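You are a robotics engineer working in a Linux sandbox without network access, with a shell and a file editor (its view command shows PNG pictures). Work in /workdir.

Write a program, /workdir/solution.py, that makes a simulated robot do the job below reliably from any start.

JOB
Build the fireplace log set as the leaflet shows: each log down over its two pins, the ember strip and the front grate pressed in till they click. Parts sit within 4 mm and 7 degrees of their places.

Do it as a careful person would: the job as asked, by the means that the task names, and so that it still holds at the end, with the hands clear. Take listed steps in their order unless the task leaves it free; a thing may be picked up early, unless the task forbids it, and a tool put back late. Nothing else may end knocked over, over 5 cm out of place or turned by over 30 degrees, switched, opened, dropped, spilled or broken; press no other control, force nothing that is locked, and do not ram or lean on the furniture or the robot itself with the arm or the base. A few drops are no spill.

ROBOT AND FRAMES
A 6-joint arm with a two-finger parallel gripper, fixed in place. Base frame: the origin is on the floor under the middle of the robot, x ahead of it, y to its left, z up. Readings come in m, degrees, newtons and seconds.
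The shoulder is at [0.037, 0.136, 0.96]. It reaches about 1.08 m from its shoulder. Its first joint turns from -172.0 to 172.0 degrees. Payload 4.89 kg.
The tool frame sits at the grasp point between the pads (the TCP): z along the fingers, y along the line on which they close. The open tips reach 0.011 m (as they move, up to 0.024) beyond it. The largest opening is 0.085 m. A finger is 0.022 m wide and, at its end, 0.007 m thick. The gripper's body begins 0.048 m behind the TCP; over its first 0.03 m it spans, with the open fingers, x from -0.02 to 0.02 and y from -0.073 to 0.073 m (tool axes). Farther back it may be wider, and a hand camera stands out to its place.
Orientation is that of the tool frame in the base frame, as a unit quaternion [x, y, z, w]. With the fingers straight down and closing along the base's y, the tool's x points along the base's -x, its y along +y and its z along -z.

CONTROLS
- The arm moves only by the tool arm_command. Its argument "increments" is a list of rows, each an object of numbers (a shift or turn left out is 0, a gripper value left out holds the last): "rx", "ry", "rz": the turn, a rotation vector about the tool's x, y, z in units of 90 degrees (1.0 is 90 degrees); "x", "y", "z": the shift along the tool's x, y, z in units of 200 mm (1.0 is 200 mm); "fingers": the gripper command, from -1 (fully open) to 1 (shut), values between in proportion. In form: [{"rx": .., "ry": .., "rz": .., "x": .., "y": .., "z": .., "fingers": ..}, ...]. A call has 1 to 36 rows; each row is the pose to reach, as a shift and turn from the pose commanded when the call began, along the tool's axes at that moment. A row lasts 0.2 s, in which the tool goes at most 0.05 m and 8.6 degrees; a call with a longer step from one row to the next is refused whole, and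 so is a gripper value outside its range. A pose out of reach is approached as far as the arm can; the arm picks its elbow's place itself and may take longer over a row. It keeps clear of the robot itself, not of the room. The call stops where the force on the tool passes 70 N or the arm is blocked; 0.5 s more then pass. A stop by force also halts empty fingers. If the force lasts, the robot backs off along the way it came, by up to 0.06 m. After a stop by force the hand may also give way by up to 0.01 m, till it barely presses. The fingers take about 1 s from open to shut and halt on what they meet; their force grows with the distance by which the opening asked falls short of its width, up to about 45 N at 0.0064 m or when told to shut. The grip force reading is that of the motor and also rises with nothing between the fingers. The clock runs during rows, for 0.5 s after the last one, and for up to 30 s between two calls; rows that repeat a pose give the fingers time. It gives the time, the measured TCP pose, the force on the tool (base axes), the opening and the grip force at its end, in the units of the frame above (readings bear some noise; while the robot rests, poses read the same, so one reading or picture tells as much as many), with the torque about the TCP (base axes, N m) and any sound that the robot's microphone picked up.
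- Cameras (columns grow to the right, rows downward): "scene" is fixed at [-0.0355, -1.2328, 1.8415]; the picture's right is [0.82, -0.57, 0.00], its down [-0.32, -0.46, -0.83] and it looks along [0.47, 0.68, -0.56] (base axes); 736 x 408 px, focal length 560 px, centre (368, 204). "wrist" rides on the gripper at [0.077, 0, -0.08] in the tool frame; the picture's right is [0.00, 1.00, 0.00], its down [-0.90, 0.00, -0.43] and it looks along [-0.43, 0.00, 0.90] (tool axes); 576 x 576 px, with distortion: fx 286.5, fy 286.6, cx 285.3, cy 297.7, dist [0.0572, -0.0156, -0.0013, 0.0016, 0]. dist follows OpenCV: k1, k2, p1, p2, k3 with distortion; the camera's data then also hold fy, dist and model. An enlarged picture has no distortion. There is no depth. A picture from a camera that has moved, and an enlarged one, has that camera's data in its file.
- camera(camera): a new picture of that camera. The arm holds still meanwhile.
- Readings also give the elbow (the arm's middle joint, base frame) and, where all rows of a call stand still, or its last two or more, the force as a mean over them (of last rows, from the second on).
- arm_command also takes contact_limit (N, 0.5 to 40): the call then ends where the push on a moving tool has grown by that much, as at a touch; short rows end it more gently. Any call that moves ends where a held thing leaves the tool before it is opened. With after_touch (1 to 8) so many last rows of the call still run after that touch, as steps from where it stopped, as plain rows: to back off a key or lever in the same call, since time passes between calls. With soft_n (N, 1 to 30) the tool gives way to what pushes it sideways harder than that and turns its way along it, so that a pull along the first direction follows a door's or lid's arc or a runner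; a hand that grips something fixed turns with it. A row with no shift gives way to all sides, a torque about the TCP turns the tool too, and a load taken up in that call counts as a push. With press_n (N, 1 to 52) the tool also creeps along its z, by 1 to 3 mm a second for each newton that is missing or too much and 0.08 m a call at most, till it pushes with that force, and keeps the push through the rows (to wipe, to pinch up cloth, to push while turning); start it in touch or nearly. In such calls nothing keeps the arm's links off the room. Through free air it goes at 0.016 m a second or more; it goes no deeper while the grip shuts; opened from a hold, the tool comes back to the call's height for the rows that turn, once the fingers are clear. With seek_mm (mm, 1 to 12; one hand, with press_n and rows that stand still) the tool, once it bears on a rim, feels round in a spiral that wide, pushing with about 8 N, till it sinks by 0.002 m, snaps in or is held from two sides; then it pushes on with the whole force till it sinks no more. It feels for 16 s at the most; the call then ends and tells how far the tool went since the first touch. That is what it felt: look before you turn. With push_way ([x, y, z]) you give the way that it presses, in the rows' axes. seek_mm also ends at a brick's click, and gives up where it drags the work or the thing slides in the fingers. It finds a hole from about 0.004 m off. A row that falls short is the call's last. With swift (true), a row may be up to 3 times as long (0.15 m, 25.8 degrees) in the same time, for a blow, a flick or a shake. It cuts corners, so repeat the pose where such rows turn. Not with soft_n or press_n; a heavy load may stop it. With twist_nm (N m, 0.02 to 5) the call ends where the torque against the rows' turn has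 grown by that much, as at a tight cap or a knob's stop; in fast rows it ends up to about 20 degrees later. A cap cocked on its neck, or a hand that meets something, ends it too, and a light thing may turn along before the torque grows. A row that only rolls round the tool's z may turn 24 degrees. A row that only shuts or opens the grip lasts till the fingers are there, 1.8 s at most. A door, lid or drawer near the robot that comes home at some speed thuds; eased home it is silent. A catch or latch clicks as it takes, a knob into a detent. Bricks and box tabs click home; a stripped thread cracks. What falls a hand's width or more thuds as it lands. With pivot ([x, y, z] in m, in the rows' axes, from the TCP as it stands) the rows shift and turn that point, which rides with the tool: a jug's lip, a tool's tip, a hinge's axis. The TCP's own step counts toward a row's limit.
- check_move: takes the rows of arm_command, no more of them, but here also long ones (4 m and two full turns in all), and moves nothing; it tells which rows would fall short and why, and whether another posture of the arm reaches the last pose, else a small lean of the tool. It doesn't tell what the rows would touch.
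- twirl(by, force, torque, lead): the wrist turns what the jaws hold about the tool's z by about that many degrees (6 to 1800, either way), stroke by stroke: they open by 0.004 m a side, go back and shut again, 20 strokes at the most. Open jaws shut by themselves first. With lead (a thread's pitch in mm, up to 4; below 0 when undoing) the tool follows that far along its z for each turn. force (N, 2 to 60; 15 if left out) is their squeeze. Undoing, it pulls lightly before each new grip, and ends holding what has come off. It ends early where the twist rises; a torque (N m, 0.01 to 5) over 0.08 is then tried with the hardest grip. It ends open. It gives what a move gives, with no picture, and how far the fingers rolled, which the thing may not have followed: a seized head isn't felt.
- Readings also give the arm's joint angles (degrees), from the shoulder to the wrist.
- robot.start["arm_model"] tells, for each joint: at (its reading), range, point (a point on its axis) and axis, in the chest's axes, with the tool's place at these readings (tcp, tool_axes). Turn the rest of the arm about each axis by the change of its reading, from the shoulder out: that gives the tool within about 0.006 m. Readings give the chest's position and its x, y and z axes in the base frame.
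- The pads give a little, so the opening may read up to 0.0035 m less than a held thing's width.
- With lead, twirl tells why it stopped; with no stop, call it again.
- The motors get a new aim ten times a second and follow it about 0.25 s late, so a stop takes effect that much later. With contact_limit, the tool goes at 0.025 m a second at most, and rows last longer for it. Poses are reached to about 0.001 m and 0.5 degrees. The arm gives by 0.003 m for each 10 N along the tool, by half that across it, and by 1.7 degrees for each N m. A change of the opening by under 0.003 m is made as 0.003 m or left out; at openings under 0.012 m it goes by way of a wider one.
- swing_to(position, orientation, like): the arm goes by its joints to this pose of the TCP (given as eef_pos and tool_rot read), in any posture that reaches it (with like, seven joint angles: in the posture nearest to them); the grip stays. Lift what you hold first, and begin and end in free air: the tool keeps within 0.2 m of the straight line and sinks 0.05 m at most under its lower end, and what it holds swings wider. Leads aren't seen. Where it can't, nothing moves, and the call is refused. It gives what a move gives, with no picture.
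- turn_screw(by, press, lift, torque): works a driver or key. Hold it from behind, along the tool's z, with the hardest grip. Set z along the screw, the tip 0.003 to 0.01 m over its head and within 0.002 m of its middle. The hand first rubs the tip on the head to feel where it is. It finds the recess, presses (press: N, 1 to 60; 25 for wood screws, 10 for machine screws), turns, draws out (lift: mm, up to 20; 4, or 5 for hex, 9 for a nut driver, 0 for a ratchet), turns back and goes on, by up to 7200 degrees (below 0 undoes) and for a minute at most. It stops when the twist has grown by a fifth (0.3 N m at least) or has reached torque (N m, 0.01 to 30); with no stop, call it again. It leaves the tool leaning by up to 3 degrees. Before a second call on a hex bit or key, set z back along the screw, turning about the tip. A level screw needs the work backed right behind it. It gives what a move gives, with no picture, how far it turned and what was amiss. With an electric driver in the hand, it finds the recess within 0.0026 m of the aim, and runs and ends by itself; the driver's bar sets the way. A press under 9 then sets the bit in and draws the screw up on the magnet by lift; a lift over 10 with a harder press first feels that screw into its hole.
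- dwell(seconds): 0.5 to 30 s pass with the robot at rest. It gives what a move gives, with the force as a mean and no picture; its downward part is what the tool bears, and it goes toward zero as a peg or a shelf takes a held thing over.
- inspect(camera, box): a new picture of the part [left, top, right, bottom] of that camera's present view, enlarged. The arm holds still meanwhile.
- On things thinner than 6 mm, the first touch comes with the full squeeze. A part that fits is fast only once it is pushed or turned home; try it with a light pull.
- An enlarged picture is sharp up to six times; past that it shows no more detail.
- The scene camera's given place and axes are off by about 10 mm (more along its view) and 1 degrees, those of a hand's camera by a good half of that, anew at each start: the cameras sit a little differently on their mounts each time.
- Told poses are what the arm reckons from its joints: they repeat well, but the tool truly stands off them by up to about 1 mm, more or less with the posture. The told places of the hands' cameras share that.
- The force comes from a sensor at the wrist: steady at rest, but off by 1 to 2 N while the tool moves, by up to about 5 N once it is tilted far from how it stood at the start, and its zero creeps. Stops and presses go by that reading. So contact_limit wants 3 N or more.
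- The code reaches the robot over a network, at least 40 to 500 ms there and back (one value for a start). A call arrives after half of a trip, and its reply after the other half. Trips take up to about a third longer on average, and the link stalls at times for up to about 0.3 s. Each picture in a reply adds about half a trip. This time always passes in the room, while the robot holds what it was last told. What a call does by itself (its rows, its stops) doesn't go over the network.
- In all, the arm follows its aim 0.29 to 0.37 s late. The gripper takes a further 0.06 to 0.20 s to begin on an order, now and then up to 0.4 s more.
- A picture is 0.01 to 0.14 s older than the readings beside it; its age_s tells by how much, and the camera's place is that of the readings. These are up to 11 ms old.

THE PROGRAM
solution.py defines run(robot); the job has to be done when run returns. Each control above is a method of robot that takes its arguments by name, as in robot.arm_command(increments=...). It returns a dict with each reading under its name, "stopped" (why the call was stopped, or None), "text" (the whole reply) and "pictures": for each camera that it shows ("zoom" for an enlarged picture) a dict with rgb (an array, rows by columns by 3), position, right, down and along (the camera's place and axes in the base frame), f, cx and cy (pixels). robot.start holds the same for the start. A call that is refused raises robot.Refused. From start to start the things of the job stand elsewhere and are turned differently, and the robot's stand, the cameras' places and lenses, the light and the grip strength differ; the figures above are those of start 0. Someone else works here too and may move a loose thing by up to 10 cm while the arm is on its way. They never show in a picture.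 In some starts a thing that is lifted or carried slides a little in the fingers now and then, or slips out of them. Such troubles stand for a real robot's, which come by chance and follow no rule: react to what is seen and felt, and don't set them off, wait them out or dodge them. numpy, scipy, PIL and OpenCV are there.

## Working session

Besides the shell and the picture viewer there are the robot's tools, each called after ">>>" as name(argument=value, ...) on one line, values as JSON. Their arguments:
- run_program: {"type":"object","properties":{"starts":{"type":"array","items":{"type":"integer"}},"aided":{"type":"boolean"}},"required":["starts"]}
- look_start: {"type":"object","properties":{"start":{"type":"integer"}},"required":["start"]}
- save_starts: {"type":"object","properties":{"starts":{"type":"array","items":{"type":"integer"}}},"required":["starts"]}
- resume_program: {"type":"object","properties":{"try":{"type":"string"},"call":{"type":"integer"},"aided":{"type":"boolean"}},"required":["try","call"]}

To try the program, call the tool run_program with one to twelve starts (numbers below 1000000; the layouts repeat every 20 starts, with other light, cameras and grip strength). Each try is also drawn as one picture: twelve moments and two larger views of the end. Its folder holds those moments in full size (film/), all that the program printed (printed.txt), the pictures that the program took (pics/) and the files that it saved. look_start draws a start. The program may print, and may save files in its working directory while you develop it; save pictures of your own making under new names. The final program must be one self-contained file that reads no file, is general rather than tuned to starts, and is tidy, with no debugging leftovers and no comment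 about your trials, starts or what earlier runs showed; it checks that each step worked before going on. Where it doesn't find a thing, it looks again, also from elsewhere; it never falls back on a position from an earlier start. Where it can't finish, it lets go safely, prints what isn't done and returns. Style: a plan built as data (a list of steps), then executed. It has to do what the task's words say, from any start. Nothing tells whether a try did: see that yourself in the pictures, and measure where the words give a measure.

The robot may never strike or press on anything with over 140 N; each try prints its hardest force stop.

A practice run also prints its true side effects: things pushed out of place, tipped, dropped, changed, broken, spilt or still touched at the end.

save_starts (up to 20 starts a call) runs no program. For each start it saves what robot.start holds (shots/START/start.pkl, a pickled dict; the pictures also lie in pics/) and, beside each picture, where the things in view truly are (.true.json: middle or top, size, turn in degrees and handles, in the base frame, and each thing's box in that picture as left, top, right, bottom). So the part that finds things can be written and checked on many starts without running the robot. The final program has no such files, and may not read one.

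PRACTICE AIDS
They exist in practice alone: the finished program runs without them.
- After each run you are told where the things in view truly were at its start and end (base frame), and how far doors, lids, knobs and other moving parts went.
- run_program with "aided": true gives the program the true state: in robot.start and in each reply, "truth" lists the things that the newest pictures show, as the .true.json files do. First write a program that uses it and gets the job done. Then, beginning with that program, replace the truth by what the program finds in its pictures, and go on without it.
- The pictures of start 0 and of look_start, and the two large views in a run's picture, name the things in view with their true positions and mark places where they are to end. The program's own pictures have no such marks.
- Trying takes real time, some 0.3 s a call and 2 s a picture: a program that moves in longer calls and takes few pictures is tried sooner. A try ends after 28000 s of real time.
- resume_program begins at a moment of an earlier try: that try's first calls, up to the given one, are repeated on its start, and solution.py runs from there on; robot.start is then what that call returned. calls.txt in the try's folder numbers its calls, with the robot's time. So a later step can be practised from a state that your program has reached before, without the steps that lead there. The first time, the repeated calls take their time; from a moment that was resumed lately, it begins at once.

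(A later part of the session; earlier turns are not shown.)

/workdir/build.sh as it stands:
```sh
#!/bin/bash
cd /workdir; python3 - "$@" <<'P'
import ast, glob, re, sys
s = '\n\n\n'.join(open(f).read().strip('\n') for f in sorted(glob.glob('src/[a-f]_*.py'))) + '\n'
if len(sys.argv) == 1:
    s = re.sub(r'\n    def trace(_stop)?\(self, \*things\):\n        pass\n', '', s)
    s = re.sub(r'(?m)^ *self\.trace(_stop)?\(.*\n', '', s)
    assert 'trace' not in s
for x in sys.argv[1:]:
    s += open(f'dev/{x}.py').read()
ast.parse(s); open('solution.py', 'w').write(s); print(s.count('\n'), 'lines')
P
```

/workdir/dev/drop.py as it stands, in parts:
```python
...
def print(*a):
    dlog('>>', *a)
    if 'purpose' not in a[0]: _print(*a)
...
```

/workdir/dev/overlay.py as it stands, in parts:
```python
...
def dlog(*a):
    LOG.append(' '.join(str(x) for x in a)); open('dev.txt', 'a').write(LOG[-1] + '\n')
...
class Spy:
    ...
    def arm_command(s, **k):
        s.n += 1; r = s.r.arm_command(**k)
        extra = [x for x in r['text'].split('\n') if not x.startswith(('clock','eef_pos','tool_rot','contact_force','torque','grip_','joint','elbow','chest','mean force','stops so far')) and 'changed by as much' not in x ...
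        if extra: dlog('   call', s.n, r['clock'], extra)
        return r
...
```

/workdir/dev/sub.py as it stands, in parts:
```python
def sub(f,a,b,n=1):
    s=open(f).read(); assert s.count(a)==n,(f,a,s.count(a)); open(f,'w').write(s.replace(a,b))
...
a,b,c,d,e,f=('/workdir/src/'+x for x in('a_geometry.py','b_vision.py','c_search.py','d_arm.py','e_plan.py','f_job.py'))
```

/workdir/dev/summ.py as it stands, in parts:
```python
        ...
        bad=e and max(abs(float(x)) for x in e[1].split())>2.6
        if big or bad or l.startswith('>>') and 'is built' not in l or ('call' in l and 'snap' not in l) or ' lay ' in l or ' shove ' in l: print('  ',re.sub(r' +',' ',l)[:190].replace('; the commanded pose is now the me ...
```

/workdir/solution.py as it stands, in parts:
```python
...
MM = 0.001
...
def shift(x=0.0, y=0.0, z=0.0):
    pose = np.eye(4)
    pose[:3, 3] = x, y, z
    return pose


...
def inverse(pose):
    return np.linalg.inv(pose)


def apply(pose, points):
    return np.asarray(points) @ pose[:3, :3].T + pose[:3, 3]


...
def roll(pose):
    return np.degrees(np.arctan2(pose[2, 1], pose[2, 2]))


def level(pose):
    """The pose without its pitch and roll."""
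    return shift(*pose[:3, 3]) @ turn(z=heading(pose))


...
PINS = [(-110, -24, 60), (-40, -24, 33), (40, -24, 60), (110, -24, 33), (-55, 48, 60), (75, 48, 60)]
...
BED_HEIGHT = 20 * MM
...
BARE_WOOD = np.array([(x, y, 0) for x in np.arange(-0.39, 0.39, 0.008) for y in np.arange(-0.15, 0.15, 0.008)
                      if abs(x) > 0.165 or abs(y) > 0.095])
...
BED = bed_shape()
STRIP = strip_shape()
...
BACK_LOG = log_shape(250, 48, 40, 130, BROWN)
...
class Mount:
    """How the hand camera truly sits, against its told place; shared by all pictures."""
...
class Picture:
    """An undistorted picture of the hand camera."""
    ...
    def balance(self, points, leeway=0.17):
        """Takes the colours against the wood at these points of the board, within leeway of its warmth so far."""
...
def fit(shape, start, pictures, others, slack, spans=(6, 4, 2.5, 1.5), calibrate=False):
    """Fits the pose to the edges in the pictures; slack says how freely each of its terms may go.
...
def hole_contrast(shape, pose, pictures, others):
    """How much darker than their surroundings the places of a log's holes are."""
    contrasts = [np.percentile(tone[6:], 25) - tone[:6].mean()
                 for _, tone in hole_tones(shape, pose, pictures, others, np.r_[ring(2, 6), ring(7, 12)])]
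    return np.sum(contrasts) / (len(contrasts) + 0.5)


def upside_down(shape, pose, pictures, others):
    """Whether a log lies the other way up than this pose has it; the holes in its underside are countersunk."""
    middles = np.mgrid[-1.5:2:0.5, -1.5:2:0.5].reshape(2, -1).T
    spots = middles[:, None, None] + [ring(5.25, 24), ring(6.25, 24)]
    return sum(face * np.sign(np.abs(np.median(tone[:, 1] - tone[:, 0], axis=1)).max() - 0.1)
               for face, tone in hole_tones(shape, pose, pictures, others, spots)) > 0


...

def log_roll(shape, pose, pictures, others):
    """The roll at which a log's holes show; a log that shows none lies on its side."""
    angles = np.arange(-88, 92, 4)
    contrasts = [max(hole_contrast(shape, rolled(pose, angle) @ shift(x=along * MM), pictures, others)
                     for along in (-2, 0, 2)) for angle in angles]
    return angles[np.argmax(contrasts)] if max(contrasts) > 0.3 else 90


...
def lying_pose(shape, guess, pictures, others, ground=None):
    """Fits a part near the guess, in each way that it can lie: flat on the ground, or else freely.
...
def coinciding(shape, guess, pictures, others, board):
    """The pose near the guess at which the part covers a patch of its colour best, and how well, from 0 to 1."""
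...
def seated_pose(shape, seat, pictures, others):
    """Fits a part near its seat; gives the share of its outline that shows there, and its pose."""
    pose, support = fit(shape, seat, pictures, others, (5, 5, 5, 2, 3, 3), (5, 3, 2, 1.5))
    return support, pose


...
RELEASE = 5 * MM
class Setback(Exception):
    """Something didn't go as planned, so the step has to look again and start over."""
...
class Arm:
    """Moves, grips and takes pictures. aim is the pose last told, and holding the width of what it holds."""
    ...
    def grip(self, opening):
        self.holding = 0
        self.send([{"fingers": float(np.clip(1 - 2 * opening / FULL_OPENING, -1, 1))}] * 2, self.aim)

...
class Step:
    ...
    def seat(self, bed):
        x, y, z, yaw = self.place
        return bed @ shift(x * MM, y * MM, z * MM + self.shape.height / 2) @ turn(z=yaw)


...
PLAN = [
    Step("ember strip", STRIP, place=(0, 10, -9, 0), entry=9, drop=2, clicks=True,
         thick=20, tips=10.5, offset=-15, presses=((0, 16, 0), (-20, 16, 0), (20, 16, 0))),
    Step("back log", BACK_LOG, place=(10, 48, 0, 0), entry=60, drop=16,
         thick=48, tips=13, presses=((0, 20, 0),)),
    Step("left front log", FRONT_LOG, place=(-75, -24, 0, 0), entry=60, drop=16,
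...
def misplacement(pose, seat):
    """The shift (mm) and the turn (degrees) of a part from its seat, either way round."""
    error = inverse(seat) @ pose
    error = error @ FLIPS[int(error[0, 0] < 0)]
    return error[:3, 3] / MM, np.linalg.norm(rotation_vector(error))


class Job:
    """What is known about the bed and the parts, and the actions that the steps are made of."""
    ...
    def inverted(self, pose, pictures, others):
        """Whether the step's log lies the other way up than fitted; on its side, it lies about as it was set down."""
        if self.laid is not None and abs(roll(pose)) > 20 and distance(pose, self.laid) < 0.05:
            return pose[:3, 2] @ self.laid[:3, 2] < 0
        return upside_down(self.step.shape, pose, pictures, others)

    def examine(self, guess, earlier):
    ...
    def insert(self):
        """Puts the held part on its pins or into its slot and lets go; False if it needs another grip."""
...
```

View /workdir/pics/m.png

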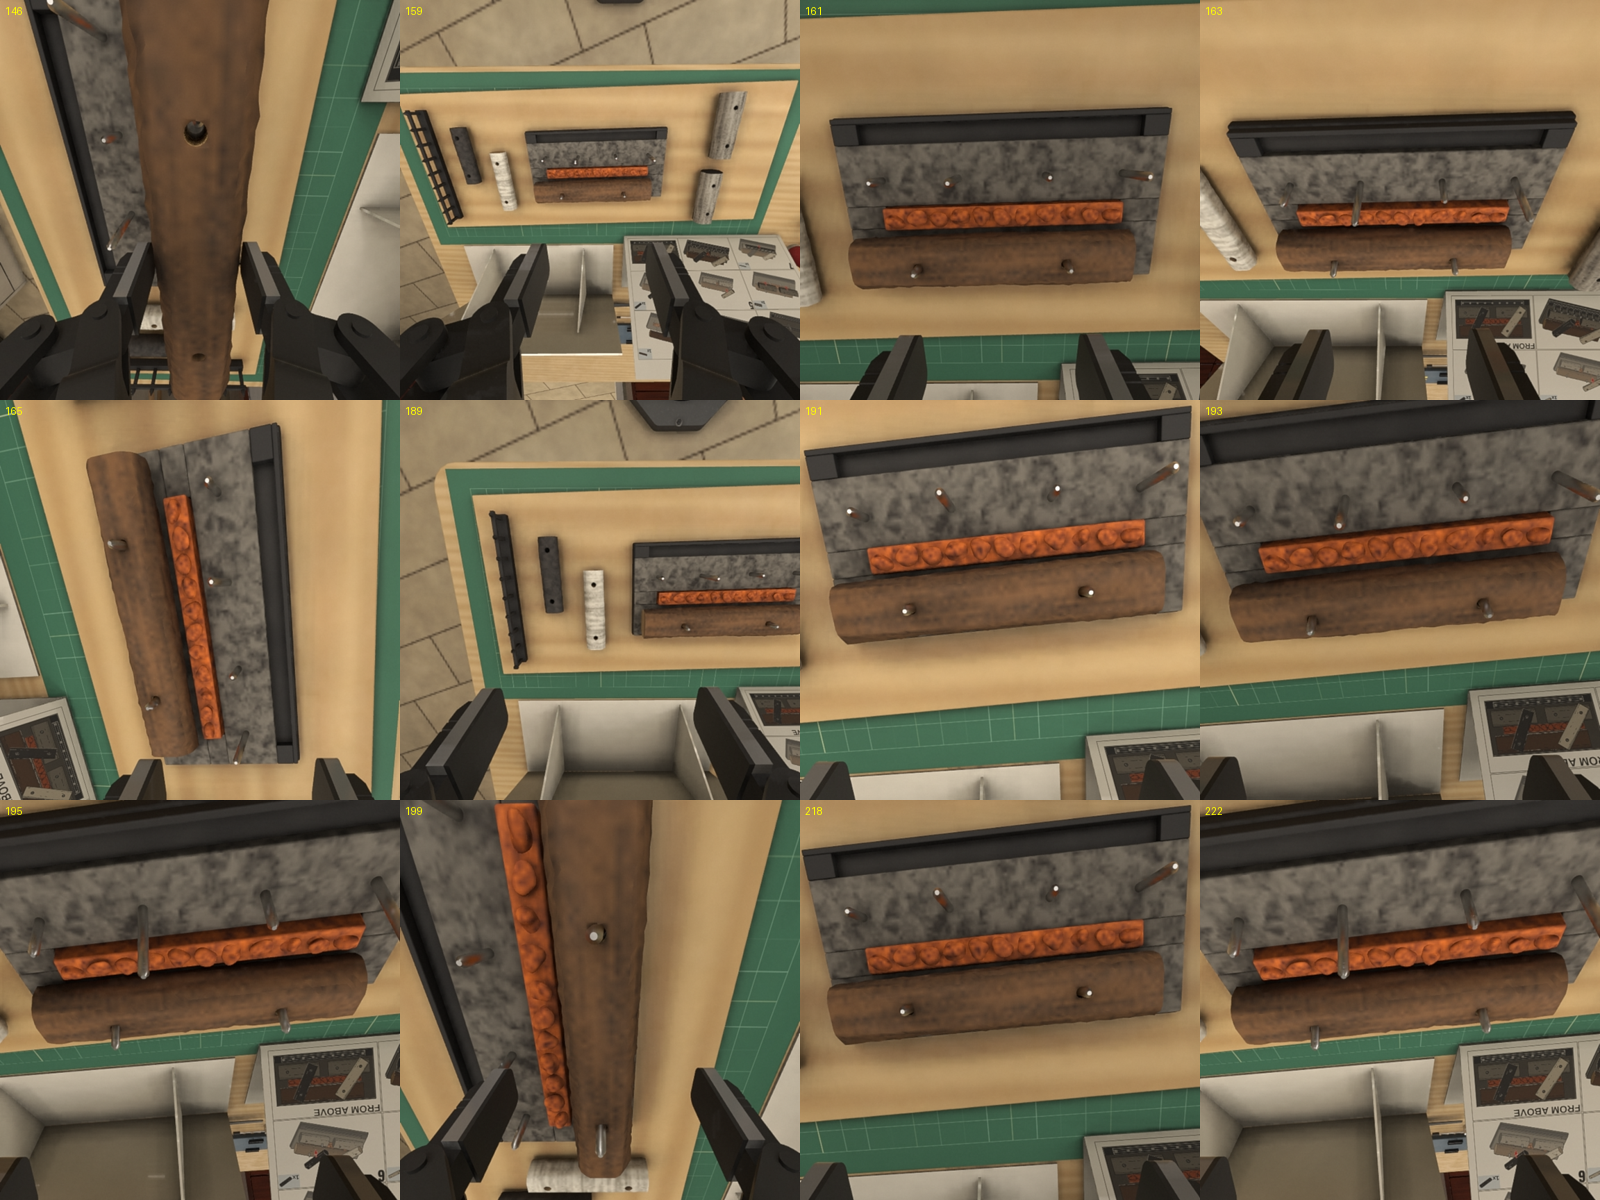

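>>> run_program(starts=[313,311], aided=true)

```text
start 313: the program ran to its end; ended at 626 s after 341 calls; force stops 0; side effects: none; picture: runs/037_start313/film.png
truly, at the start (base frame, m): log bed middle [0.764, -0.103, 0.79], turned -89.0 degrees; back log middle [0.756, 0.247, 0.77], turned 1.0 degrees; front log middle [0.683, 0.16, 0.77], turned 1.0 degrees; front log middle [0.838, 0.154, 0.77], turned 1.0 degrees; birch log middle [0.798, -0.317, 0.764], turned 1.0 degrees; charred log middle [0.74, -0.389, 0.764], turned 1.0 degrees; ember strip middle [0.636, -0.08, 0.76], turned -77.0 degrees; front grate middle [0.772, -0.458, 0.776], turned 1.0 degrees
truly, at the end (base frame, m): log bed middle [0.764, -0.103, 0.79], turned -89.0 degrees; back log middle [0.812, -0.113, 0.79], turned -89.0 degrees; front log middle [0.738, -0.029, 0.79], turned 93.0 degrees; front log middle [0.741, -0.179, 0.79], turned 91.0 degrees; birch log middle [0.773, -0.02, 0.824], turned -36.0 degrees; charred log middle [0.777, -0.16, 0.824], turned -24.0 degrees; ember strip middle [0.774, -0.103, 0.774], turned 91.0 degrees; front grate middle [0.701, -0.105, 0.787], turned -89.0 degrees; plywood board middle [0.764, -0.103, 0.746], turned -89.0 degrees
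ember strip: it was moved along its length
The log set is built.

start 311: the program ran to its end; ended at 624 s after 313 calls; force stops 0; side effects: none; picture: runs/037_start311/film.png
truly, at the start (base frame, m): log bed middle [0.808, -0.12, 0.79], turned -90.0 degrees; back log middle [0.811, 0.23, 0.77], turned 0.0 degrees; front log middle [0.735, 0.146, 0.77], turned 0.0 degrees; front log middle [0.89, 0.134, 0.77], turned 0.0 degrees; birch log middle [0.836, -0.335, 0.764], turned 0.0 degrees; charred log middle [0.776, -0.405, 0.764], turned 0.0 degrees; ember strip middle [0.686, -0.119, 0.763], turned -90.0 degrees; front grate middle [0.805, -0.475, 0.776], turned 0.0 degrees
truly, at the end (base frame, m): log bed middle [0.808, -0.12, 0.79], turned -90.0 degrees; back log middle [0.857, -0.13, 0.79], turned -91.0 degrees; front log middle [0.783, -0.195, 0.79], turned -90.0 degrees; front log middle [0.785, -0.045, 0.79], turned -89.0 degrees; birch log middle [0.822, -0.038, 0.824], turned -38.0 degrees; charred log middle [0.82, -0.177, 0.824], turned -26.0 degrees; ember strip middle [0.818, -0.12, 0.774], turned -90.0 degrees; front grate middle [0.745, -0.12, 0.787], turned -90.0 degrees
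ember strip: it slipped out of the fingers
The log set is built.
```

```bash
cd /workdir && ./build.sh && cat runs/036_start313/pics/191_zoom.json | head -c 700; echo; ls runs/037_start313/*.pkl | head -30 | xargs -n1 basename | tr '\n' ' '; cat > dev/t20.py <<'P'
import sys, json, pickle, glob, numpy as np
sys.path.insert(0, '/workdir')
from solution import *
from PIL import Image
np.set_printoptions(precision=1, suppress=True)
ref = pickle.load(open(sorted(glob.glob('/workdir/runs/037_start313/*_seated.pkl'))[0], 'rb'))
mount = Mount(); mount.error, mount.wood = ref['error'], ref['wood']
def load(n):
    d = json.load(open(f'/workdir/runs/036_start313/pics/{n}_zoom.json'))
    d['rgb'] = np.array(Image.open(f'/workdir/runs/036_start313/pics/{n}_zoom.png').convert('RGB'))
    p = Picture(d, np.zeros(3), 0.085, mount)
    return Picture(d, np.array(d['position']) - p.told[:3, 3], 0.085, mount)
for names in (['191', '193', '195'], ['218', '220', '222']):
    pics = [load(n) for n in names]
    bed = ref['bed']; board = level(bed) @ shift(z=-BED_HEIGHT)
    bed, sup = fit(BED, bed, pics, [(s.shape, s.seat(bed)) for s in PLAN[:2]], (10, 10, .05, .01, .01, 2))
    for p in pics: p.balance(apply(board, BARE_WOOD))
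    others = [(BED, bed), (STRIP, PLAN[0].seat(bed))]; seat = PLAN[1].seat(bed)
    _, rough = coinciding(BACK_LOG, seat @ shift(.003, .002, .004), pics, others, board)
    score, pose = lying_pose(BACK_LOG, rough, pics, others)
    print('score %.2f' % score, 'misplacement', misplacement(pose, seat), 'roll %.0f' % roll(pose), 'hole contrast upright %.2f' % hole_contrast(BACK_LOG, seat, pics, others), 'seated %.2f' % seated_pose(BACK_LOG, seat, pics, others[1:])[0])
P
python3 dev/t20.py
```

```text
1586 lines
{"position": [0.7876, -0.1094, 1.091], "right": [0.0694, 0.9976, -0.001], "down": [0.9558, -0.0661, 0.2865], "along": [0.2858, -0.0209, -0.9581], "f": 512.7, "cx": 287.5, "cy": 397.8, "age_s": 0.033}
024_found.pkl 029_survey.pkl 035_examine.pkl 038_last.pkl 043_grasp.pkl 045_held.pkl 058_survey.pkl 064_examine.pkl 067_last.pkl 072_grasp.pkl 083_survey.pkl 089_examine.pkl 092_last.pkl 097_grasp.pkl 099_held.pkl 103_held.pkl 124_survey.pkl 130_examine.pkl 133_last.pkl 138_grasp.pkl 140_held.pkl 143_held.pkl 154_seated.pkl 159_survey.pkl 165_examine.pkl 168_last.pkl 173_grasp.pkl 175_held.pkl 178_held.pkl 189_seated.pkl score 1.37 misplacement (array([ 0.6,  2.7, -1.1]), np.float64(88.4652860472053)) roll 88 hole contrast upright 0.00 seated 0.74
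score 1.37 misplacement (array([ 0.5,  2.6, -0.8]), np.float64(88.39864163308754)) roll 88 hole contrast upright 0.00 seated 0.70
```

```bash
cd /workdir/dev && cat sub.py && python3 - <<'P'
from sub import *
sub(c, '''def log_roll(shape, pose, pictures, others):
    """The roll at which a log's holes show; a log that shows none lies on its side."""
''', '''def on_pin(shape, pose, bed):
    """Whether a pin of the bed stands in one of a log's holes."""
    holes = apply(inverse(bed) @ pose, shape.holes * (1, 1, 0)) / MM
    return any(np.hypot(x - u, y - v) < 6 and z - top < 0.35 * shape.height / MM
               for (x, y, z), (u, v, top) in itertools.product(holes, PINS))


def log_roll(shape, pose, pictures, others):
    """The roll at which a log's holes show; one on a pin is upright, and any other that shows none is on its side."""
    if any(kind is BED and on_pin(shape, pose, place) for kind, place in others):
        return 0
''')
sub(f, '''        return upside_down(self.step.shape, pose, pictures, others)
''', '''        return not on_pin(self.step.shape, pose, self.bed) and upside_down(self.step.shape, pose, pictures, others)
''')
P
cat > late.py <<'P'

# practice only: lets each part go once while it is being put in
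_insert, _send, _look = Job.insert, Arm.send, Job.look_at_held
LATE = dict(inside=False, count=None, seen=set(), rng=None)
def insert(job):
    LATE['inside'] = True
    try: return _insert(job)
    finally: LATE.update(inside=False, count=None)
def look_at_held(job):
    picture = _look(job)
    if LATE['rng'] is None: LATE['rng'] = np.random.default_rng()
    if LATE['inside'] and job.step not in LATE['seen']:
        LATE['seen'].add(job.step)
        LATE['count'] = int(LATE['rng'].integers(0, 11)) if job.step.snug else int(LATE['rng'].choice([0, 0, 1]))
    return picture
def send(arm, rows, goal, **options):
    if LATE['count'] == 0:
        LATE['count'] = None
        k = int(LATE['rng'].uniform(0.0, 1.0) ** 2 * (len(rows) - 2))
        if k: arm.reply = arm.robot.arm_command(increments=rows[:k], **options)
        arm.aim = arm.pose; dlog('   let go at z', round(arm.pose[2, 3] / MM, 1), 'row', k, 'of', len(rows))
        arm.grip(arm.holding + RELEASE)
        raise Setback("dropped on purpose")
    if LATE['count']: LATE['count'] -= 1
    return _send(arm, rows, goal, **options)
Job.insert, Arm.send, Job.look_at_held = insert, send, look_at_held
_locate = Job.locate
def locate(job):
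    LATE['fails'] = LATE.get('fails', 0) + 1 if LATE.get('step') is job.step else 0
    LATE['step'] = job.step
    if LATE['fails'] > 8: raise SystemExit
    return _locate(job)
Job.locate = locate
def print(*a):
    dlog('>>', *a)
    if 'purpose' not in a[0]: _print(*a)
_run2 = run
def run(robot):
    try: _run2(robot)
    except SystemExit: _print('gave up')
P
cd /workdir && ./build.sh && awk 'length>120' solution.py; python3 dev/t20.py; ./build.sh overlay late
```

```text
def sub(f,a,b,n=1):
    s=open(f).read(); assert s.count(a)==n,(f,a,s.count(a)); open(f,'w').write(s.replace(a,b))
def swap(f,start,end,new):
    s=open(f).read(); i=s.index(start); j=len(s) if end is None else s.index(end,i); open(f,'w').write(s[:i]+new+s[j:])
a,b,c,d,e,f=('/workdir/src/'+x for x in('a_geometry.py','b_vision.py','c_search.py','d_arm.py','e_plan.py','f_job.py'))
1595 lines
score 1.63 misplacement (array([0.3, 0.8, 0. ]), np.float64(1.5767179535220583)) roll 2 hole contrast upright 0.00 seated 0.74
score 1.64 misplacement (array([0.5, 0.8, 0.1]), np.float64(1.4970536266052938)) roll 2 hole contrast upright 0.00 seated 0.70
1715 lines
```

>>> run_program(starts=[313,102,103,118,119], aided=true)

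```text
start 313: the program ran to its end; ended at 1185 s after 663 calls; force stops 0; side effects: none; picture: runs/038_start313/film.png
truly, at the start (base frame, m): log bed middle [0.764, -0.103, 0.79], turned -89.0 degrees; back log middle [0.756, 0.247, 0.77], turned 1.0 degrees; front log middle [0.683, 0.16, 0.77], turned 1.0 degrees; front log middle [0.838, 0.154, 0.77], turned 1.0 degrees; birch log middle [0.798, -0.317, 0.764], turned 1.0 degrees; charred log middle [0.74, -0.389, 0.764], turned 1.0 degrees; ember strip middle [0.636, -0.08, 0.76], turned -77.0 degrees; front grate middle [0.772, -0.458, 0.776], turned 1.0 degrees
truly, at the end (base frame, m): log bed middle [0.763, -0.103, 0.79], turned -89.0 degrees; back log middle [0.812, -0.112, 0.79], turned -88.0 degrees; front log middle [0.738, -0.029, 0.79], turned -87.0 degrees; front log middle [0.741, -0.179, 0.79], turned -88.0 degrees; birch log middle [0.774, -0.021, 0.824], turned -35.0 degrees; charred log middle [0.778, -0.16, 0.824], turned -25.0 degrees; ember strip middle [0.773, -0.103, 0.774], turned 91.0 degrees; front grate middle [0.7, -0.105, 0.787], turned -89.0 degrees; plywood board middle [0.764, -0.103, 0.746], turned -89.0 degrees
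ember strip: the fingers met something
The log set is built.

start 102: the program ran to its end; ended at 1118 s after 535 calls; force stops 0; side effects: none; picture: runs/038_start102/film.png
truly, at the start (base frame, m): log bed middle [0.774, -0.052, 0.79], turned -88.0 degrees; back log middle [0.777, 0.334, 0.77], turned -8.0 degrees; front log middle [0.689, 0.21, 0.77], turned 2.0 degrees; front log middle [0.845, 0.205, 0.77], turned 2.0 degrees; birch log middle [0.812, -0.266, 0.764], turned 2.0 degrees; charred log middle [0.754, -0.338, 0.764], turned 2.0 degrees; ember strip middle [0.652, -0.057, 0.763], turned -88.0 degrees; front grate middle [0.787, -0.407, 0.776], turned 2.0 degrees; plywood board middle [0.774, -0.052, 0.746], turned -88.0 degrees
truly, at the end (base frame, m): log bed middle [0.774, -0.052, 0.79], turned -88.0 degrees; back log middle [0.822, -0.061, 0.79], turned -88.0 degrees; front log middle [0.753, -0.129, 0.79], turned 92.0 degrees; front log middle [0.748, 0.021, 0.79], turned -87.0 degrees; birch log middle [0.783, 0.031, 0.824], turned -35.0 degrees; charred log middle [0.788, -0.11, 0.824], turned -24.0 degrees; ember strip middle [0.784, -0.052, 0.774], turned -88.0 degrees; front grate middle [0.711, -0.055, 0.787], turned -88.0 degrees; plywood board middle [0.774, -0.052, 0.746], turned -88.0 degrees
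right front log: it was moved
The log set is built.

start 103: the program ran to its end; ended at 1173 s after 670 calls; force stops 0; side effects: none; picture: runs/038_start103/film.png
truly, at the start (base frame, m): log bed middle [0.828, -0.022, 0.79], turned -86.0 degrees; back log middle [0.806, 0.327, 0.77], turned 4.0 degrees; front log middle [0.736, 0.238, 0.77], turned 4.0 degrees; front log middle [0.892, 0.237, 0.77], turned 4.0 degrees; birch log middle [0.871, -0.235, 0.764], turned 4.0 degrees; charred log middle [0.816, -0.309, 0.764], turned 4.0 degrees; ember strip middle [0.706, -0.03, 0.763], turned -86.0 degrees; front grate middle [0.85, -0.377, 0.776], turned 4.0 degrees
truly, at the end (base frame, m): log bed middle [0.827, -0.022, 0.79], turned -86.0 degrees; back log middle [0.876, -0.029, 0.79], turned -87.0 degrees; front log middle [0.807, -0.098, 0.79], turned -87.0 degrees; front log middle [0.799, 0.052, 0.79], turned -87.0 degrees; birch log middle [0.834, 0.061, 0.824], turned -34.0 degrees; charred log middle [0.844, -0.079, 0.824], turned -23.0 degrees; ember strip middle [0.837, -0.022, 0.774], turned -86.0 degrees; front grate middle [0.72, -0.001, 0.776], turned -87.0 degrees; plywood board middle [0.828, -0.022, 0.746], turned -86.0 degrees
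right front log: it was moved
front grate: it slipped out of the fingers
front grate: the fingers met something
front grate: there is no way to grip it
front grate: it was moved along its length
gave up

start 118: the program ran to its end; ended at 867 s after 448 calls; force stops 0; side effects: none; picture: runs/038_start118/film.png
truly, at the start (base frame, m): log bed middle [0.771, -0.127, 0.79], turned -89.0 degrees; back log middle [0.762, 0.223, 0.77], turned 1.0 degrees; front log middle [0.69, 0.136, 0.77], turned 1.0 degrees; front log middle [0.845, 0.13, 0.77], turned 1.0 degrees; birch log middle [0.807, -0.341, 0.764], turned 1.0 degrees; charred log middle [0.749, -0.412, 0.764], turned 1.0 degrees; ember strip middle [0.649, -0.13, 0.763], turned -89.0 degrees; front grate middle [0.78, -0.482, 0.776], turned 1.0 degrees; plywood board middle [0.771, -0.127, 0.746], turned -89.0 degrees
truly, at the end (base frame, m): log bed middle [0.771, -0.127, 0.79], turned -89.0 degrees; back log middle [0.82, -0.136, 0.79], turned -89.0 degrees; front log middle [0.69, 0.136, 0.77], turned 1.0 degrees; front log middle [0.647, -0.09, 0.77], turned -89.0 degrees; birch log middle [0.807, -0.341, 0.764], turned 1.0 degrees; charred log middle [0.749, -0.412, 0.764], turned 1.0 degrees; ember strip middle [0.781, -0.127, 0.774], turned -89.0 degrees; front grate middle [0.78, -0.482, 0.776], turned 1.0 degrees; plywood board middle [0.771, -0.127, 0.746], turned -89.0 degrees
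left front log: it has shifted in the fingers
gave up

start 119: the program ran to its end; ended at 1203 s after 671 calls; force stops 0; side effects: none; picture: runs/038_start119/film.png
truly, at the start (base frame, m): log bed middle [0.821, -0.103, 0.79], turned -87.0 degrees; back log middle [0.805, 0.246, 0.77], turned 3.0 degrees; front log middle [0.734, 0.158, 0.77], turned 3.0 degrees; front log middle [0.889, 0.155, 0.77], turned 3.0 degrees; birch log middle [0.86, -0.317, 0.764], turned 3.0 degrees; charred log middle [0.804, -0.389, 0.764], turned 3.0 degrees; ember strip middle [0.699, -0.109, 0.763], turned -87.0 degrees; front grate middle [0.837, -0.458, 0.776], turned 3.0 degrees
truly, at the end (base frame, m): log bed middle [0.821, -0.103, 0.79], turned -87.0 degrees; back log middle [0.869, -0.112, 0.79], turned -87.0 degrees; front log middle [0.793, -0.03, 0.79], turned -87.0 degrees; front log middle [0.8, -0.18, 0.79], turned -88.0 degrees; birch log middle [0.829, -0.021, 0.824], turned -35.0 degrees; charred log middle [0.835, -0.161, 0.824], turned -23.0 degrees; ember strip middle [0.831, -0.103, 0.774], turned -87.0 degrees; front grate middle [0.738, -0.105, 0.77], turned -88.0 degrees; plywood board middle [0.821, -0.103, 0.746], turned -87.0 degrees
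back log: it slipped out of the fingers
front grate: there is no way to grip it
front grate: there is no way to grip it
front grate: there is no way to grip it
front grate: there is no way to grip it
front grate: there is no way to grip it
front grate: the fingers didn't close on it
front grate: it was moved
front grate: the fingers met something
gave up
```

```bash
cd /workdir && for s in 118; do echo == $s; sed -n '/left front log: dropped/,$p' runs/038_start$s/dev.txt | grep -v " last \| grasp \|  left " | sed -E 's/ +/ /g; s/(survey [^;]*;[^;]*);.*/\1/' | cut -c1-170 | head -60; done
```

```text
== 118
>> left front log: dropped on purpose
220 383s found log bed 0.64 [0. 0.2 0. ] h0.0 p0.0 r0.0 | err [ 0.4 1.1 -0.7] 0.6 tilt 0
225 393s bed log bed 0.58 [-0.1 0.4 -0. ] h-0.2 p0.0 r0.0 
225 survey front l -89,-26 r13 ; charred 286,-31 r-3 
231 404s examine front log 1.24 [-45.9 -24.9 20.7] h-1.2 p-0.5 r91.4 | err [ 0.3 -28.7 0.1] -1.7 tilt 0
241 428s held front log 0.39 [-45.9 -24.8 49.8] h-1.2 p-0.6 r91.4 slid [ 0. -0. -0.] [0. 0. 0.] w44.8 | err [ 0.4 -28.7 0.2] -0.7 tilt 0
>> left front log: it has shifted in the fingers
241 428s lay front log 0.00 [ -60. -120.1 2.5] h-180.0 p0.0 r52.0 
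246 feel 12.5 F [-0.4 -1.4 -0.7] tool [ -60.6 -131.8 17.1] h-179.9 p0.1 r-39.3 w 44.8
257 461s bed log bed 0.65 [-0.1 0. -0. ] h-0.0 p0.0 r0.0 
257 survey front l -32,-121 r10 ; charred 285,-31 r-3 
263 473s examine front log 1.64 [ -31.5 -123. 2.2] h1.2 p-0.0 r-131.6 | err [-0.4 0.3 0.5] -0.3 tilt 47
273 496s held front log 0.94 [ -31.3 -123.1 31.9] h1.2 p-0.1 r-131.6 slid [ 0. 0. -0.] [-0. 0.1 -0. ] w42.4 | err [-0.5 0. 0.2] -0.2 tilt 47
273 496s lay front log 0.00 [ -40. -120.1 2.3] h0.0 p-0.0 r-94.0 
277 feel 13.7 F [ 0.5 -1.2 0.7] tool [ -40.7 -130.3 17.7] h0.4 p0.1 r37.7 w 42.1
285 520s bed log bed 0.66 [-0.3 -0.1 -0. ] h0.0 p-0.0 r-0.0 
285 survey front l -40,-119 r-12 ; charred 285,-31 r-3 
291 532s examine front log 1.63 [ -40.6 -122.9 2.2] h0.8 p-0.0 r-90.6 | err [-0.6 0.4 -1.4] 0.3 tilt 90
301 554s held front log 0.92 [ -40.6 -122.9 31.8] h0.8 p-0.1 r-90.6 slid [ 0. 0. -0.] [-0. -0. -0.1] w40.0 | err [ 0.4 0.3 -0.8] 0.4 tilt 90
301 554s lay front log 0.00 [ -40. -120.1 2.5] h0.0 p-0.0 r-52.0 
305 feel 11.1 F [-0.5 -0.6 0.5] tool [ -40.3 -130.9 15.4] h0.1 p0.1 r39.0 w 40.0
313 578s bed log bed 0.65 [-0.4 0.1 -0. ] h0.0 p-0.0 r-0.0 
313 survey front l -42,-121 r14 ; charred 285,-30 r-3 
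319 589s examine front log 1.59 [ -39.8 -122.8 2.2] h-0.2 p-0.0 r-43.3 | err [-0.5 0.6 0.5] 0.4 tilt 133
329 614s held front log 0.96 [ -40.1 -122.6 31.5] h-0.2 p-0.1 r-43.2 slid [0. 0. 0.] [ 0.1 -0. -0.1] w42.1 | err [ 0.7 0.8 -0.2] 0.3 tilt 134
329 614s lay front log 0.00 [ -40. -120.1 1.5] h0.0 p-0.0 r-10.0 
333 feel 13.2 F [ 0.5 -0.5 0.6] tool [ -39.7 -129.5 17.1] h-0.0 p0.0 r33.4 w 42.1
341 637s bed log bed 0.63 [-0.6 0.1 -0. ] h-0.0 p0.0 r0.0 
341 survey front l -42,-123 r14 ; charred 286,-30 r-3 
347 649s examine front log 1.63 [ -39.9 -125.9 0.9] h-0.2 p-0.0 r176.0 | err [-0.6 0.5 0.2] 0.4 tilt 180
357 672s held front log 0.96 [ -40.1 -125.9 30.5] h-0.2 p-0.2 r176.0 slid [0.1 0. 0. ] [-0. 0.2 -0. ] w44.3 | err [ 0.4 0.7 -0.2] -0.6 tilt 180
357 672s lay front log 0.00 [ -40. -120.1 2.4] h-180.0 p0.0 r134.0 
362 feel 11.7 F [-0.4 -1.1 -0.5] tool [ -39.9 -133. 17.2] h-179.5 p0.1 r-42.4 w 44.3
370 701s bed log bed 0.65 [-0.3 -0. -0. ] h0.0 p-0.0 r-0.0 
370 survey front l -40,-120 r15 ; charred 286,-30 r-3 
376 712s examine front log 1.57 [ -40.7 -121.9 1.9] h0.5 p-0.0 r-138.0 | err [-0.6 0.4 0.3] 0.1 tilt 133
386 735s held front log 0.95 [ -40.8 -121.9 31.5] h0.5 p-0.1 r-137.9 slid [ 0. -0. 0.] [ 0.1 0.1 -0. ] w42.4 | err [-0.6 0.5 -0.1] 0.1 tilt 133
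386 735s lay front log 0.00 [ -40. -120.1 2.5] h0.0 p-0.0 r-100.0 
390 feel 13.1 F [-0.4 -0.5 0.3] tool [ -40.2 -129.6 17.1] h-0.0 p0.2 r38.1 w 42.4
398 758s bed log bed 0.65 [-0.4 0.1 -0. ] h-0.0 p0.0 r0.0 
398 survey front l -42,-117 r19 ; charred 286,-30 r-3 
404 770s examine front log 1.62 [ -39.9 -122.9 2.4] h0.4 p-0.0 r-96.2 | err [-0.5 0.6 -1.3] -0.0 tilt 90
414 793s held front log 0.93 [ -40.1 -123.1 32.1] h0.4 p-0.1 r-96.1 slid [ 0. -0. 0.] [ 0. -0. -0.1] w40.0 | err [-0.7 0.8 -0.6] -0.0 tilt 90
414 793s lay front log 0.00 [ -40. -120.1 2.5] h0.0 p-0.0 r-56.0 
418 feel 11.1 F [-0.7 -1.2 0.7] tool [ -39.8 -131.3 15.1] h0.1 p0.0 r40.4 w 40.0
426 816s bed log bed 0.65 [-0.4 -0. -0. ] h0.0 p-0.0 r-0.0 
426 survey front l -41,-119 r15 ; charred 286,-30 r-3 
432 828s examine front log 1.60 [ -39.9 -122.8 2.2] h0.1 p-0.0 r-48.1 | err [-0.5 0.6 0.5] -0.3 tilt 47
442 854s held front log 0.94 [ -40. -123.1 31.5] h0.1 p-0.0 r-48.1 slid [0. 0. 0.] [ 0. 0. -0.] w42.1 | err [-0.8 0.7 -0.2] -0.4 tilt 46
442 854s lay front log 0.00 [ -40. -120.1 1.7] h0.0 p-0.0 r-12.0 
446 feel 12.2 F [-0.9 -0.4 0.4] tool [ -39.5 -129.5 16.1] h-0.2 p-0.2 r36.2 w 42.1
```

```bash
cd /workdir && for s in 103 119; do echo == $s; grep -B3 -A200 'front grate: dropped' runs/038_start$s/dev.txt | grep -v " last \| grasp \| survey" | sed -E 's/ +/ /g; s/; the commanded pose is now the measured one//' | cut -c1-165 | head -48; done
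```

```text
== 103
537 934s held front grate 0.75 [ 0.1 -107.9 28.2] h0.0 p0.0 r0.1 slid [ 0. -0. 0.] [-0. -0. -0.] w6.4 | err [-0.4 -0.1 -1. ] 0.6 tilt 0
537 934s bed log bed 0.83 [-0.6 -0.1 0. ] h0.1 p0.0 r0.0 
 let go at z 815.9 row 0 of 16
>> front grate: dropped on purpose
565 982s found log bed 0.58 [ 0.4 0.1 -0.8] h-0.1 p-0.0 r-0.0 | err [-0.5 -0.8 -1.6] -0.5 tilt 0
570 992s bed log bed 0.37 [0.1 0.2 0. ] h-0.3 p-0.0 r-0.0 
576 1001s examine front grate 1.43 [ -7.3 -66.1 24.2] h-0.1 p1.5 r164.1 | err [ -8.7 3.7 -15.3] -0.6 tilt 2
582 feel 4.3 F [ 0.4 0.2 -3.5] tool [-36.8 -91.4 24.8] h88.9 p-26.0 r1.8 w 12.7
>> front grate: the fingers met something
593 1032s bed log bed 0.42 [ 0.1 -0.4 0. ] h0.1 p0.0 r0.0 
599 1041s examine front grate 1.24 [ -9.9 -55.1 -11.5] h-0.4 p0.0 r-0.0 | err [ 6.9 6.8 -16.5] -1.0 tilt 2
>> front grate: there is no way to grip it
605 1053s bed log bed 0.41 [ 0. -0.6 0. ] h0.1 p-0.0 r0.0 
611 1063s examine front grate 1.49 [-18. -68.6 20.8] h-179.9 p1.2 r-176.5 | err [ -8.1 13.6 -19.3] -0.4 tilt 2
611 1063s shove front grate 0.00 [-155. -68.8 20.9] h-179.9 p1.2 r-176.5 
615 feel 20.4 F [-0.2 1.2 0.1] tool [125.2 -67.9 61.2] h90.0 p-0.0 r0.2 w 0.0
624 1089s bed log bed 0.44 [-0. -0.6 0. ] h0.2 p0.0 r0.0 
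630 1098s examine front grate 1.31 [-32.4 -68.7 13. ] h179.8 p-5.0 r6.4 | err [-4. -0. 6.9] -0.7 tilt 2
>> front grate: it was moved along its length
648 1132s bed log bed 0.44 [0.5 0.4 0. ] h-0.2 p-0.0 r-0.0 
654 1142s examine front grate 1.36 [-62.6 -69.2 11.8] h179.8 p-7.1 r3.0 | err [-6.3 29.4 5.7] -0.7 tilt 2
664 1162s held front grate 0.46 [-62.4 -73.6 42. ] h179.6 p-7.2 r4.3 slid [0.1 0. 0. ] [-0. -0.1 0. ] w6.4 | err [-6.3 28.9 5.9] -0.9 tilt 4
664 1162s lay front grate 0.00 [ -60.3 -110.3 -11.5] h-180.0 p-0.0 r0.0 
668 feel 22.3 F [ 0. 0.9 -2.9] tool [ -34.9 -106.5 37. ] h180.0 p10.1 r-1.2 w 6.4
== 119
489 869s held front grate 0.88 [ -0.1 -107.4 27.5] h-0.0 p-0.0 r0.1 slid [0. 0. 0.] [0. 0. 0.] w6.5 | err [-0. 0. -0.3] 0.5 tilt 0
489 869s bed log bed 0.76 [-0.9 0. 0. ] h0.1 p0.0 r-0.0 
 let go at z 833.3 row 0 of 3
>> front grate: dropped on purpose
521 926s found log bed 0.07 [ 86.4 246.7 41.9] h177.5 p0.0 r0.0 | err [250.5 -75.7 41.5] -3.0 tilt 0
547 974s found log bed 0.48 [ 0.2 -0.2 0.2] h0.1 p0.0 r0.0 | err [ 0.1 -0.5 -0.3] -0.4 tilt 0
552 984s bed log bed 0.40 [-0.1 0.4 -0. ] h0.0 p0.0 r-0.0 
558 993s examine front grate 1.22 [ 6. -53.6 -2.4] h1.4 p1.0 r-98.1 | err [50.3 -5.7 -3.2] 1.0 tilt 129
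>> front grate: there is no way to grip it
564 1005s bed log bed 0.38 [-0.2 0.4 -0. ] h-0.0 p-0.0 r0.0 
570 1015s examine front grate 1.21 [-10.2 -53.4 -1.1] h0.4 p1.3 r-97.9 | err [49.7 10.2 -1.8] -0.0 tilt 129
>> front grate: there is no way to grip it
576 1027s bed log bed 0.38 [-0.1 0.3 -0. ] h0.1 p0.0 r-0.0 
582 1038s examine front grate 1.16 [ 5.7 -51.5 -2.9] h0.5 p0.3 r-2.5 | err [35.7 -6.7 16.4] 0.1 tilt 129
>> front grate: there is no way to grip it
588 1050s bed log bed 0.38 [ 0. 0.5 -0. ] h-0.0 p-0.0 r0.0 
594 1060s examine front grate 1.16 [ 2.4 -51.9 -2.5] h0.3 p-0.0 r-2.2 | err [35. -3.3 16.8] -0.1 tilt 129
>> front grate: there is no way to grip it
600 1072s bed log bed 0.40 [-0.1 0.3 -0. ] h0.0 p0.0 r-0.0 
606 1082s examine front grate 1.16 [ 6.2 -53.9 -2.4] h1.1 p1.0 r-98.1 | err [50. -6. -3.2] 0.7 tilt 129
>> front grate: there is no way to grip it
612 1093s bed log bed 0.41 [-0.2 0.2 -0. ] h0.1 p0.0 r-0.0 
618 1103s examine front grate 1.24 [ 4.1 -61.6 5.5] h0.4 p0.2 r9.2 | err [21.9 -5.6 24.6] -0.0 tilt 129
>> front grate: the fingers didn't close on it
636 1140s bed log bed 0.45 [-0.1 0.3 -0. ] h-0.0 p-0.0 r0.0 
642 1149s examine front grate 1.49 [ -2.4 -67.1 7. ] h-0.0 p0.9 r92.5 | err [-0.6 0. -0. ] -0.4 tilt 90
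>> front grate: it was moved
654 1169s bed log bed 0.44 [-0.1 0.3 -0. ] h-0.0 p-0.0 r0.0 
660 1180s examine front grate 1.26 [ 3.4 -54.2 -0.3] h0.0 p-0.6 r36.2 | err [19.7 -4.7 7.6] -0.4 tilt 90
666 feel 8.0 F [0.4 0.7 4.4] tool [-26.7 -80. 35.3] h0.3 p-0.6 r35.9 w 20.0
>> front grate: the fingers met something
```

```bash
cd /workdir/dev && cat show.py | head -40; python3 show.py 3 480 38:118:231 38:103:576 38:119:558 38:119:642
```

```text
from lib import *
cols,size=int(sys.argv[1]),int(sys.argv[2]); ims=[]
for a in sys.argv[3:]:
    run,s,n,*k=a.split(':')
    f=sorted(glob.glob(f'../runs/{run}_start{s}/{n}*.pkl'))[-1]; d=rec(f)
    for i in (map(int,k[0]) if k else range(len(d['P']))):
        im=draw(d['P'][i],[(d['shape'],d['pose'])] if 'shape' in d else d['loose'],size); cv2.putText(im,s+' '+f.split('/')[-1][:-4],(3,14),0,.5,(0,255,255),1); ims.append(im)
grid(ims,cols)Traceback (most recent call last):
  File "/workdir/dev/show.py", line 5, in <module>
    f=sorted(glob.glob(f'../runs/{run}_start{s}/{n}*.pkl'))[-1]; d=rec(f)
      ~~~~~~~~~~~~~~~~~~~~~~~~~~~~~~~~~~~~~~~~~~~~~~~~~~~~~^^^^
IndexError: list index out of range
```

View /workdir/pics/m.png

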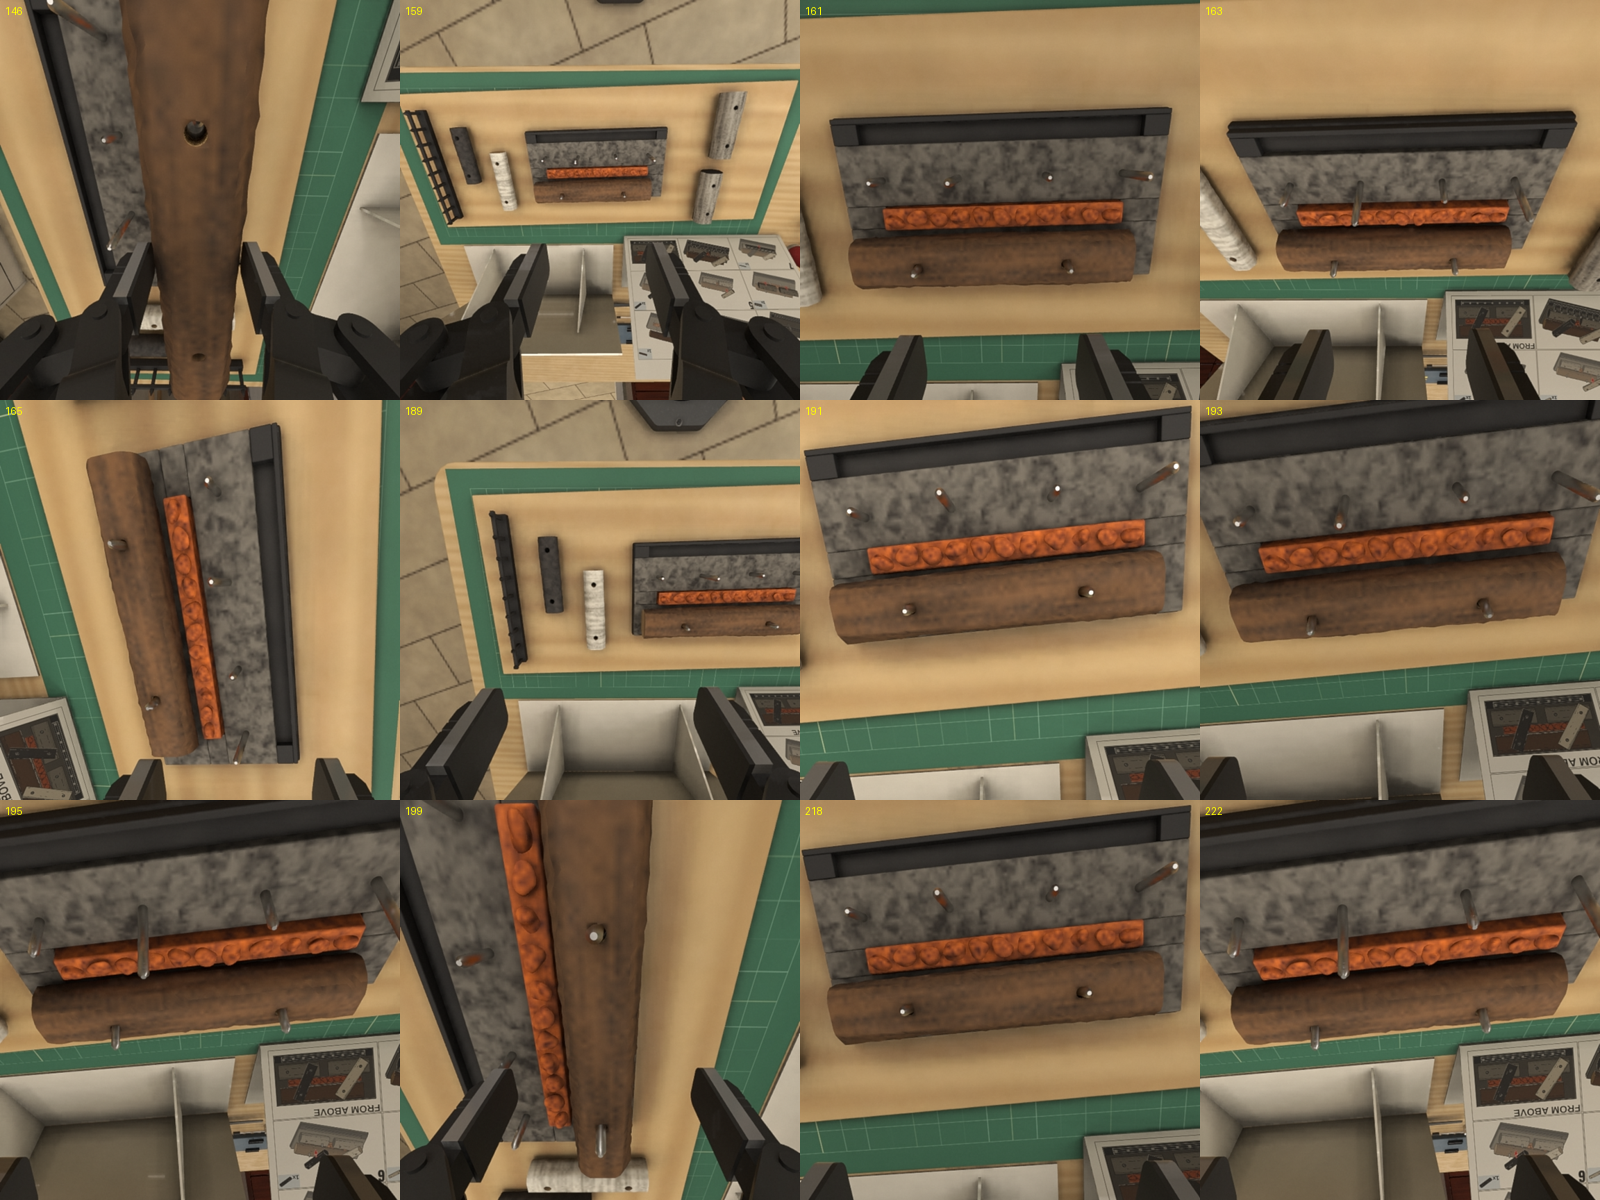

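```bash
cd /workdir/dev && cat lib.py; python3 show.py 3 440 038:118:231 038:103:576 038:119:558 038:119:642
```

```text
import glob,pickle,sys,time
for f in sorted(glob.glob('/workdir/src/[a-f]_*.py')): exec(compile(open(f).read(),f,'exec'))
np.set_printoptions(precision=2, suppress=True, linewidth=170)
def load(f): return pickle.load(open(f,'rb'))
def board_points(bed): return apply(bed,np.c_[np.mgrid[-.39:.39:.006,-.15:.15:.006].reshape(2,-1).T,np.full(130*50,-.02)])
def pic(f,mount,bed=None):
    d=load(f); p=Picture(d,d['eef'],d['grip'],mount); p.raw=d
    if bed is not None: p.balance(board_points(bed))
    return p
SH={'log bed':BED,'back log':BACK_LOG,'front log':FRONT_LOG,'birch log':BIRCH_LOG,'charred log':CHARRED_LOG,'ember strip':STRIP,'front grate':GRATE}
def draw(p,items,size=None):
    im=(255*np.clip(p.rgb[...,::-1],0,1)**.7).astype(np.uint8).copy()
    for shape,pose in items:
        pts=apply(pose,outline(shape,apply(inverse(pose),p.eye))[0]); h=p.hidden(pts,[])
        for uv,hh in zip(p.project(pts),h):
            if np.abs(uv).max()<3000: cv2.circle(im,tuple(np.round(uv*8).astype(int)),10,(255,0,0) if hh else (0,255,0),-1,cv2.LINE_AA,3)
    return im if size is None else cv2.resize(im,(size,size),interpolation=cv2.INTER_AREA)
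def grid(ims,cols,f='/workdir/pics/m.png'):
    ims=list(ims)
    while len(ims)%cols: ims.append(ims[0]*0)
    cv2.imwrite(f,np.vstack([np.hstack(ims[i:i+cols]) for i in range(0,len(ims),cols)]))
STARTS=[40,41,44,45,46,47,52,53,55,56]
def rec(f):
    d=load(f); m=Mount(); m.error=d['error']; m.wood=d['wood']
    d['P']=[]
    for r in d['pictures']:
        p=Picture(r,r['eef'],r['grip'],m); p.raw=r; p.balance(apply(d['bed']@shift(z=-.02),BARE_WOOD)); d['P'].append(p)
    d['built']=[(SH[n],p) for n,p in d['built']]; d['loose']=[(SH[n],p) for n,p in d['loose']]
    if 'name' in d: d['shape']=SH[d['name']]
    return d
```

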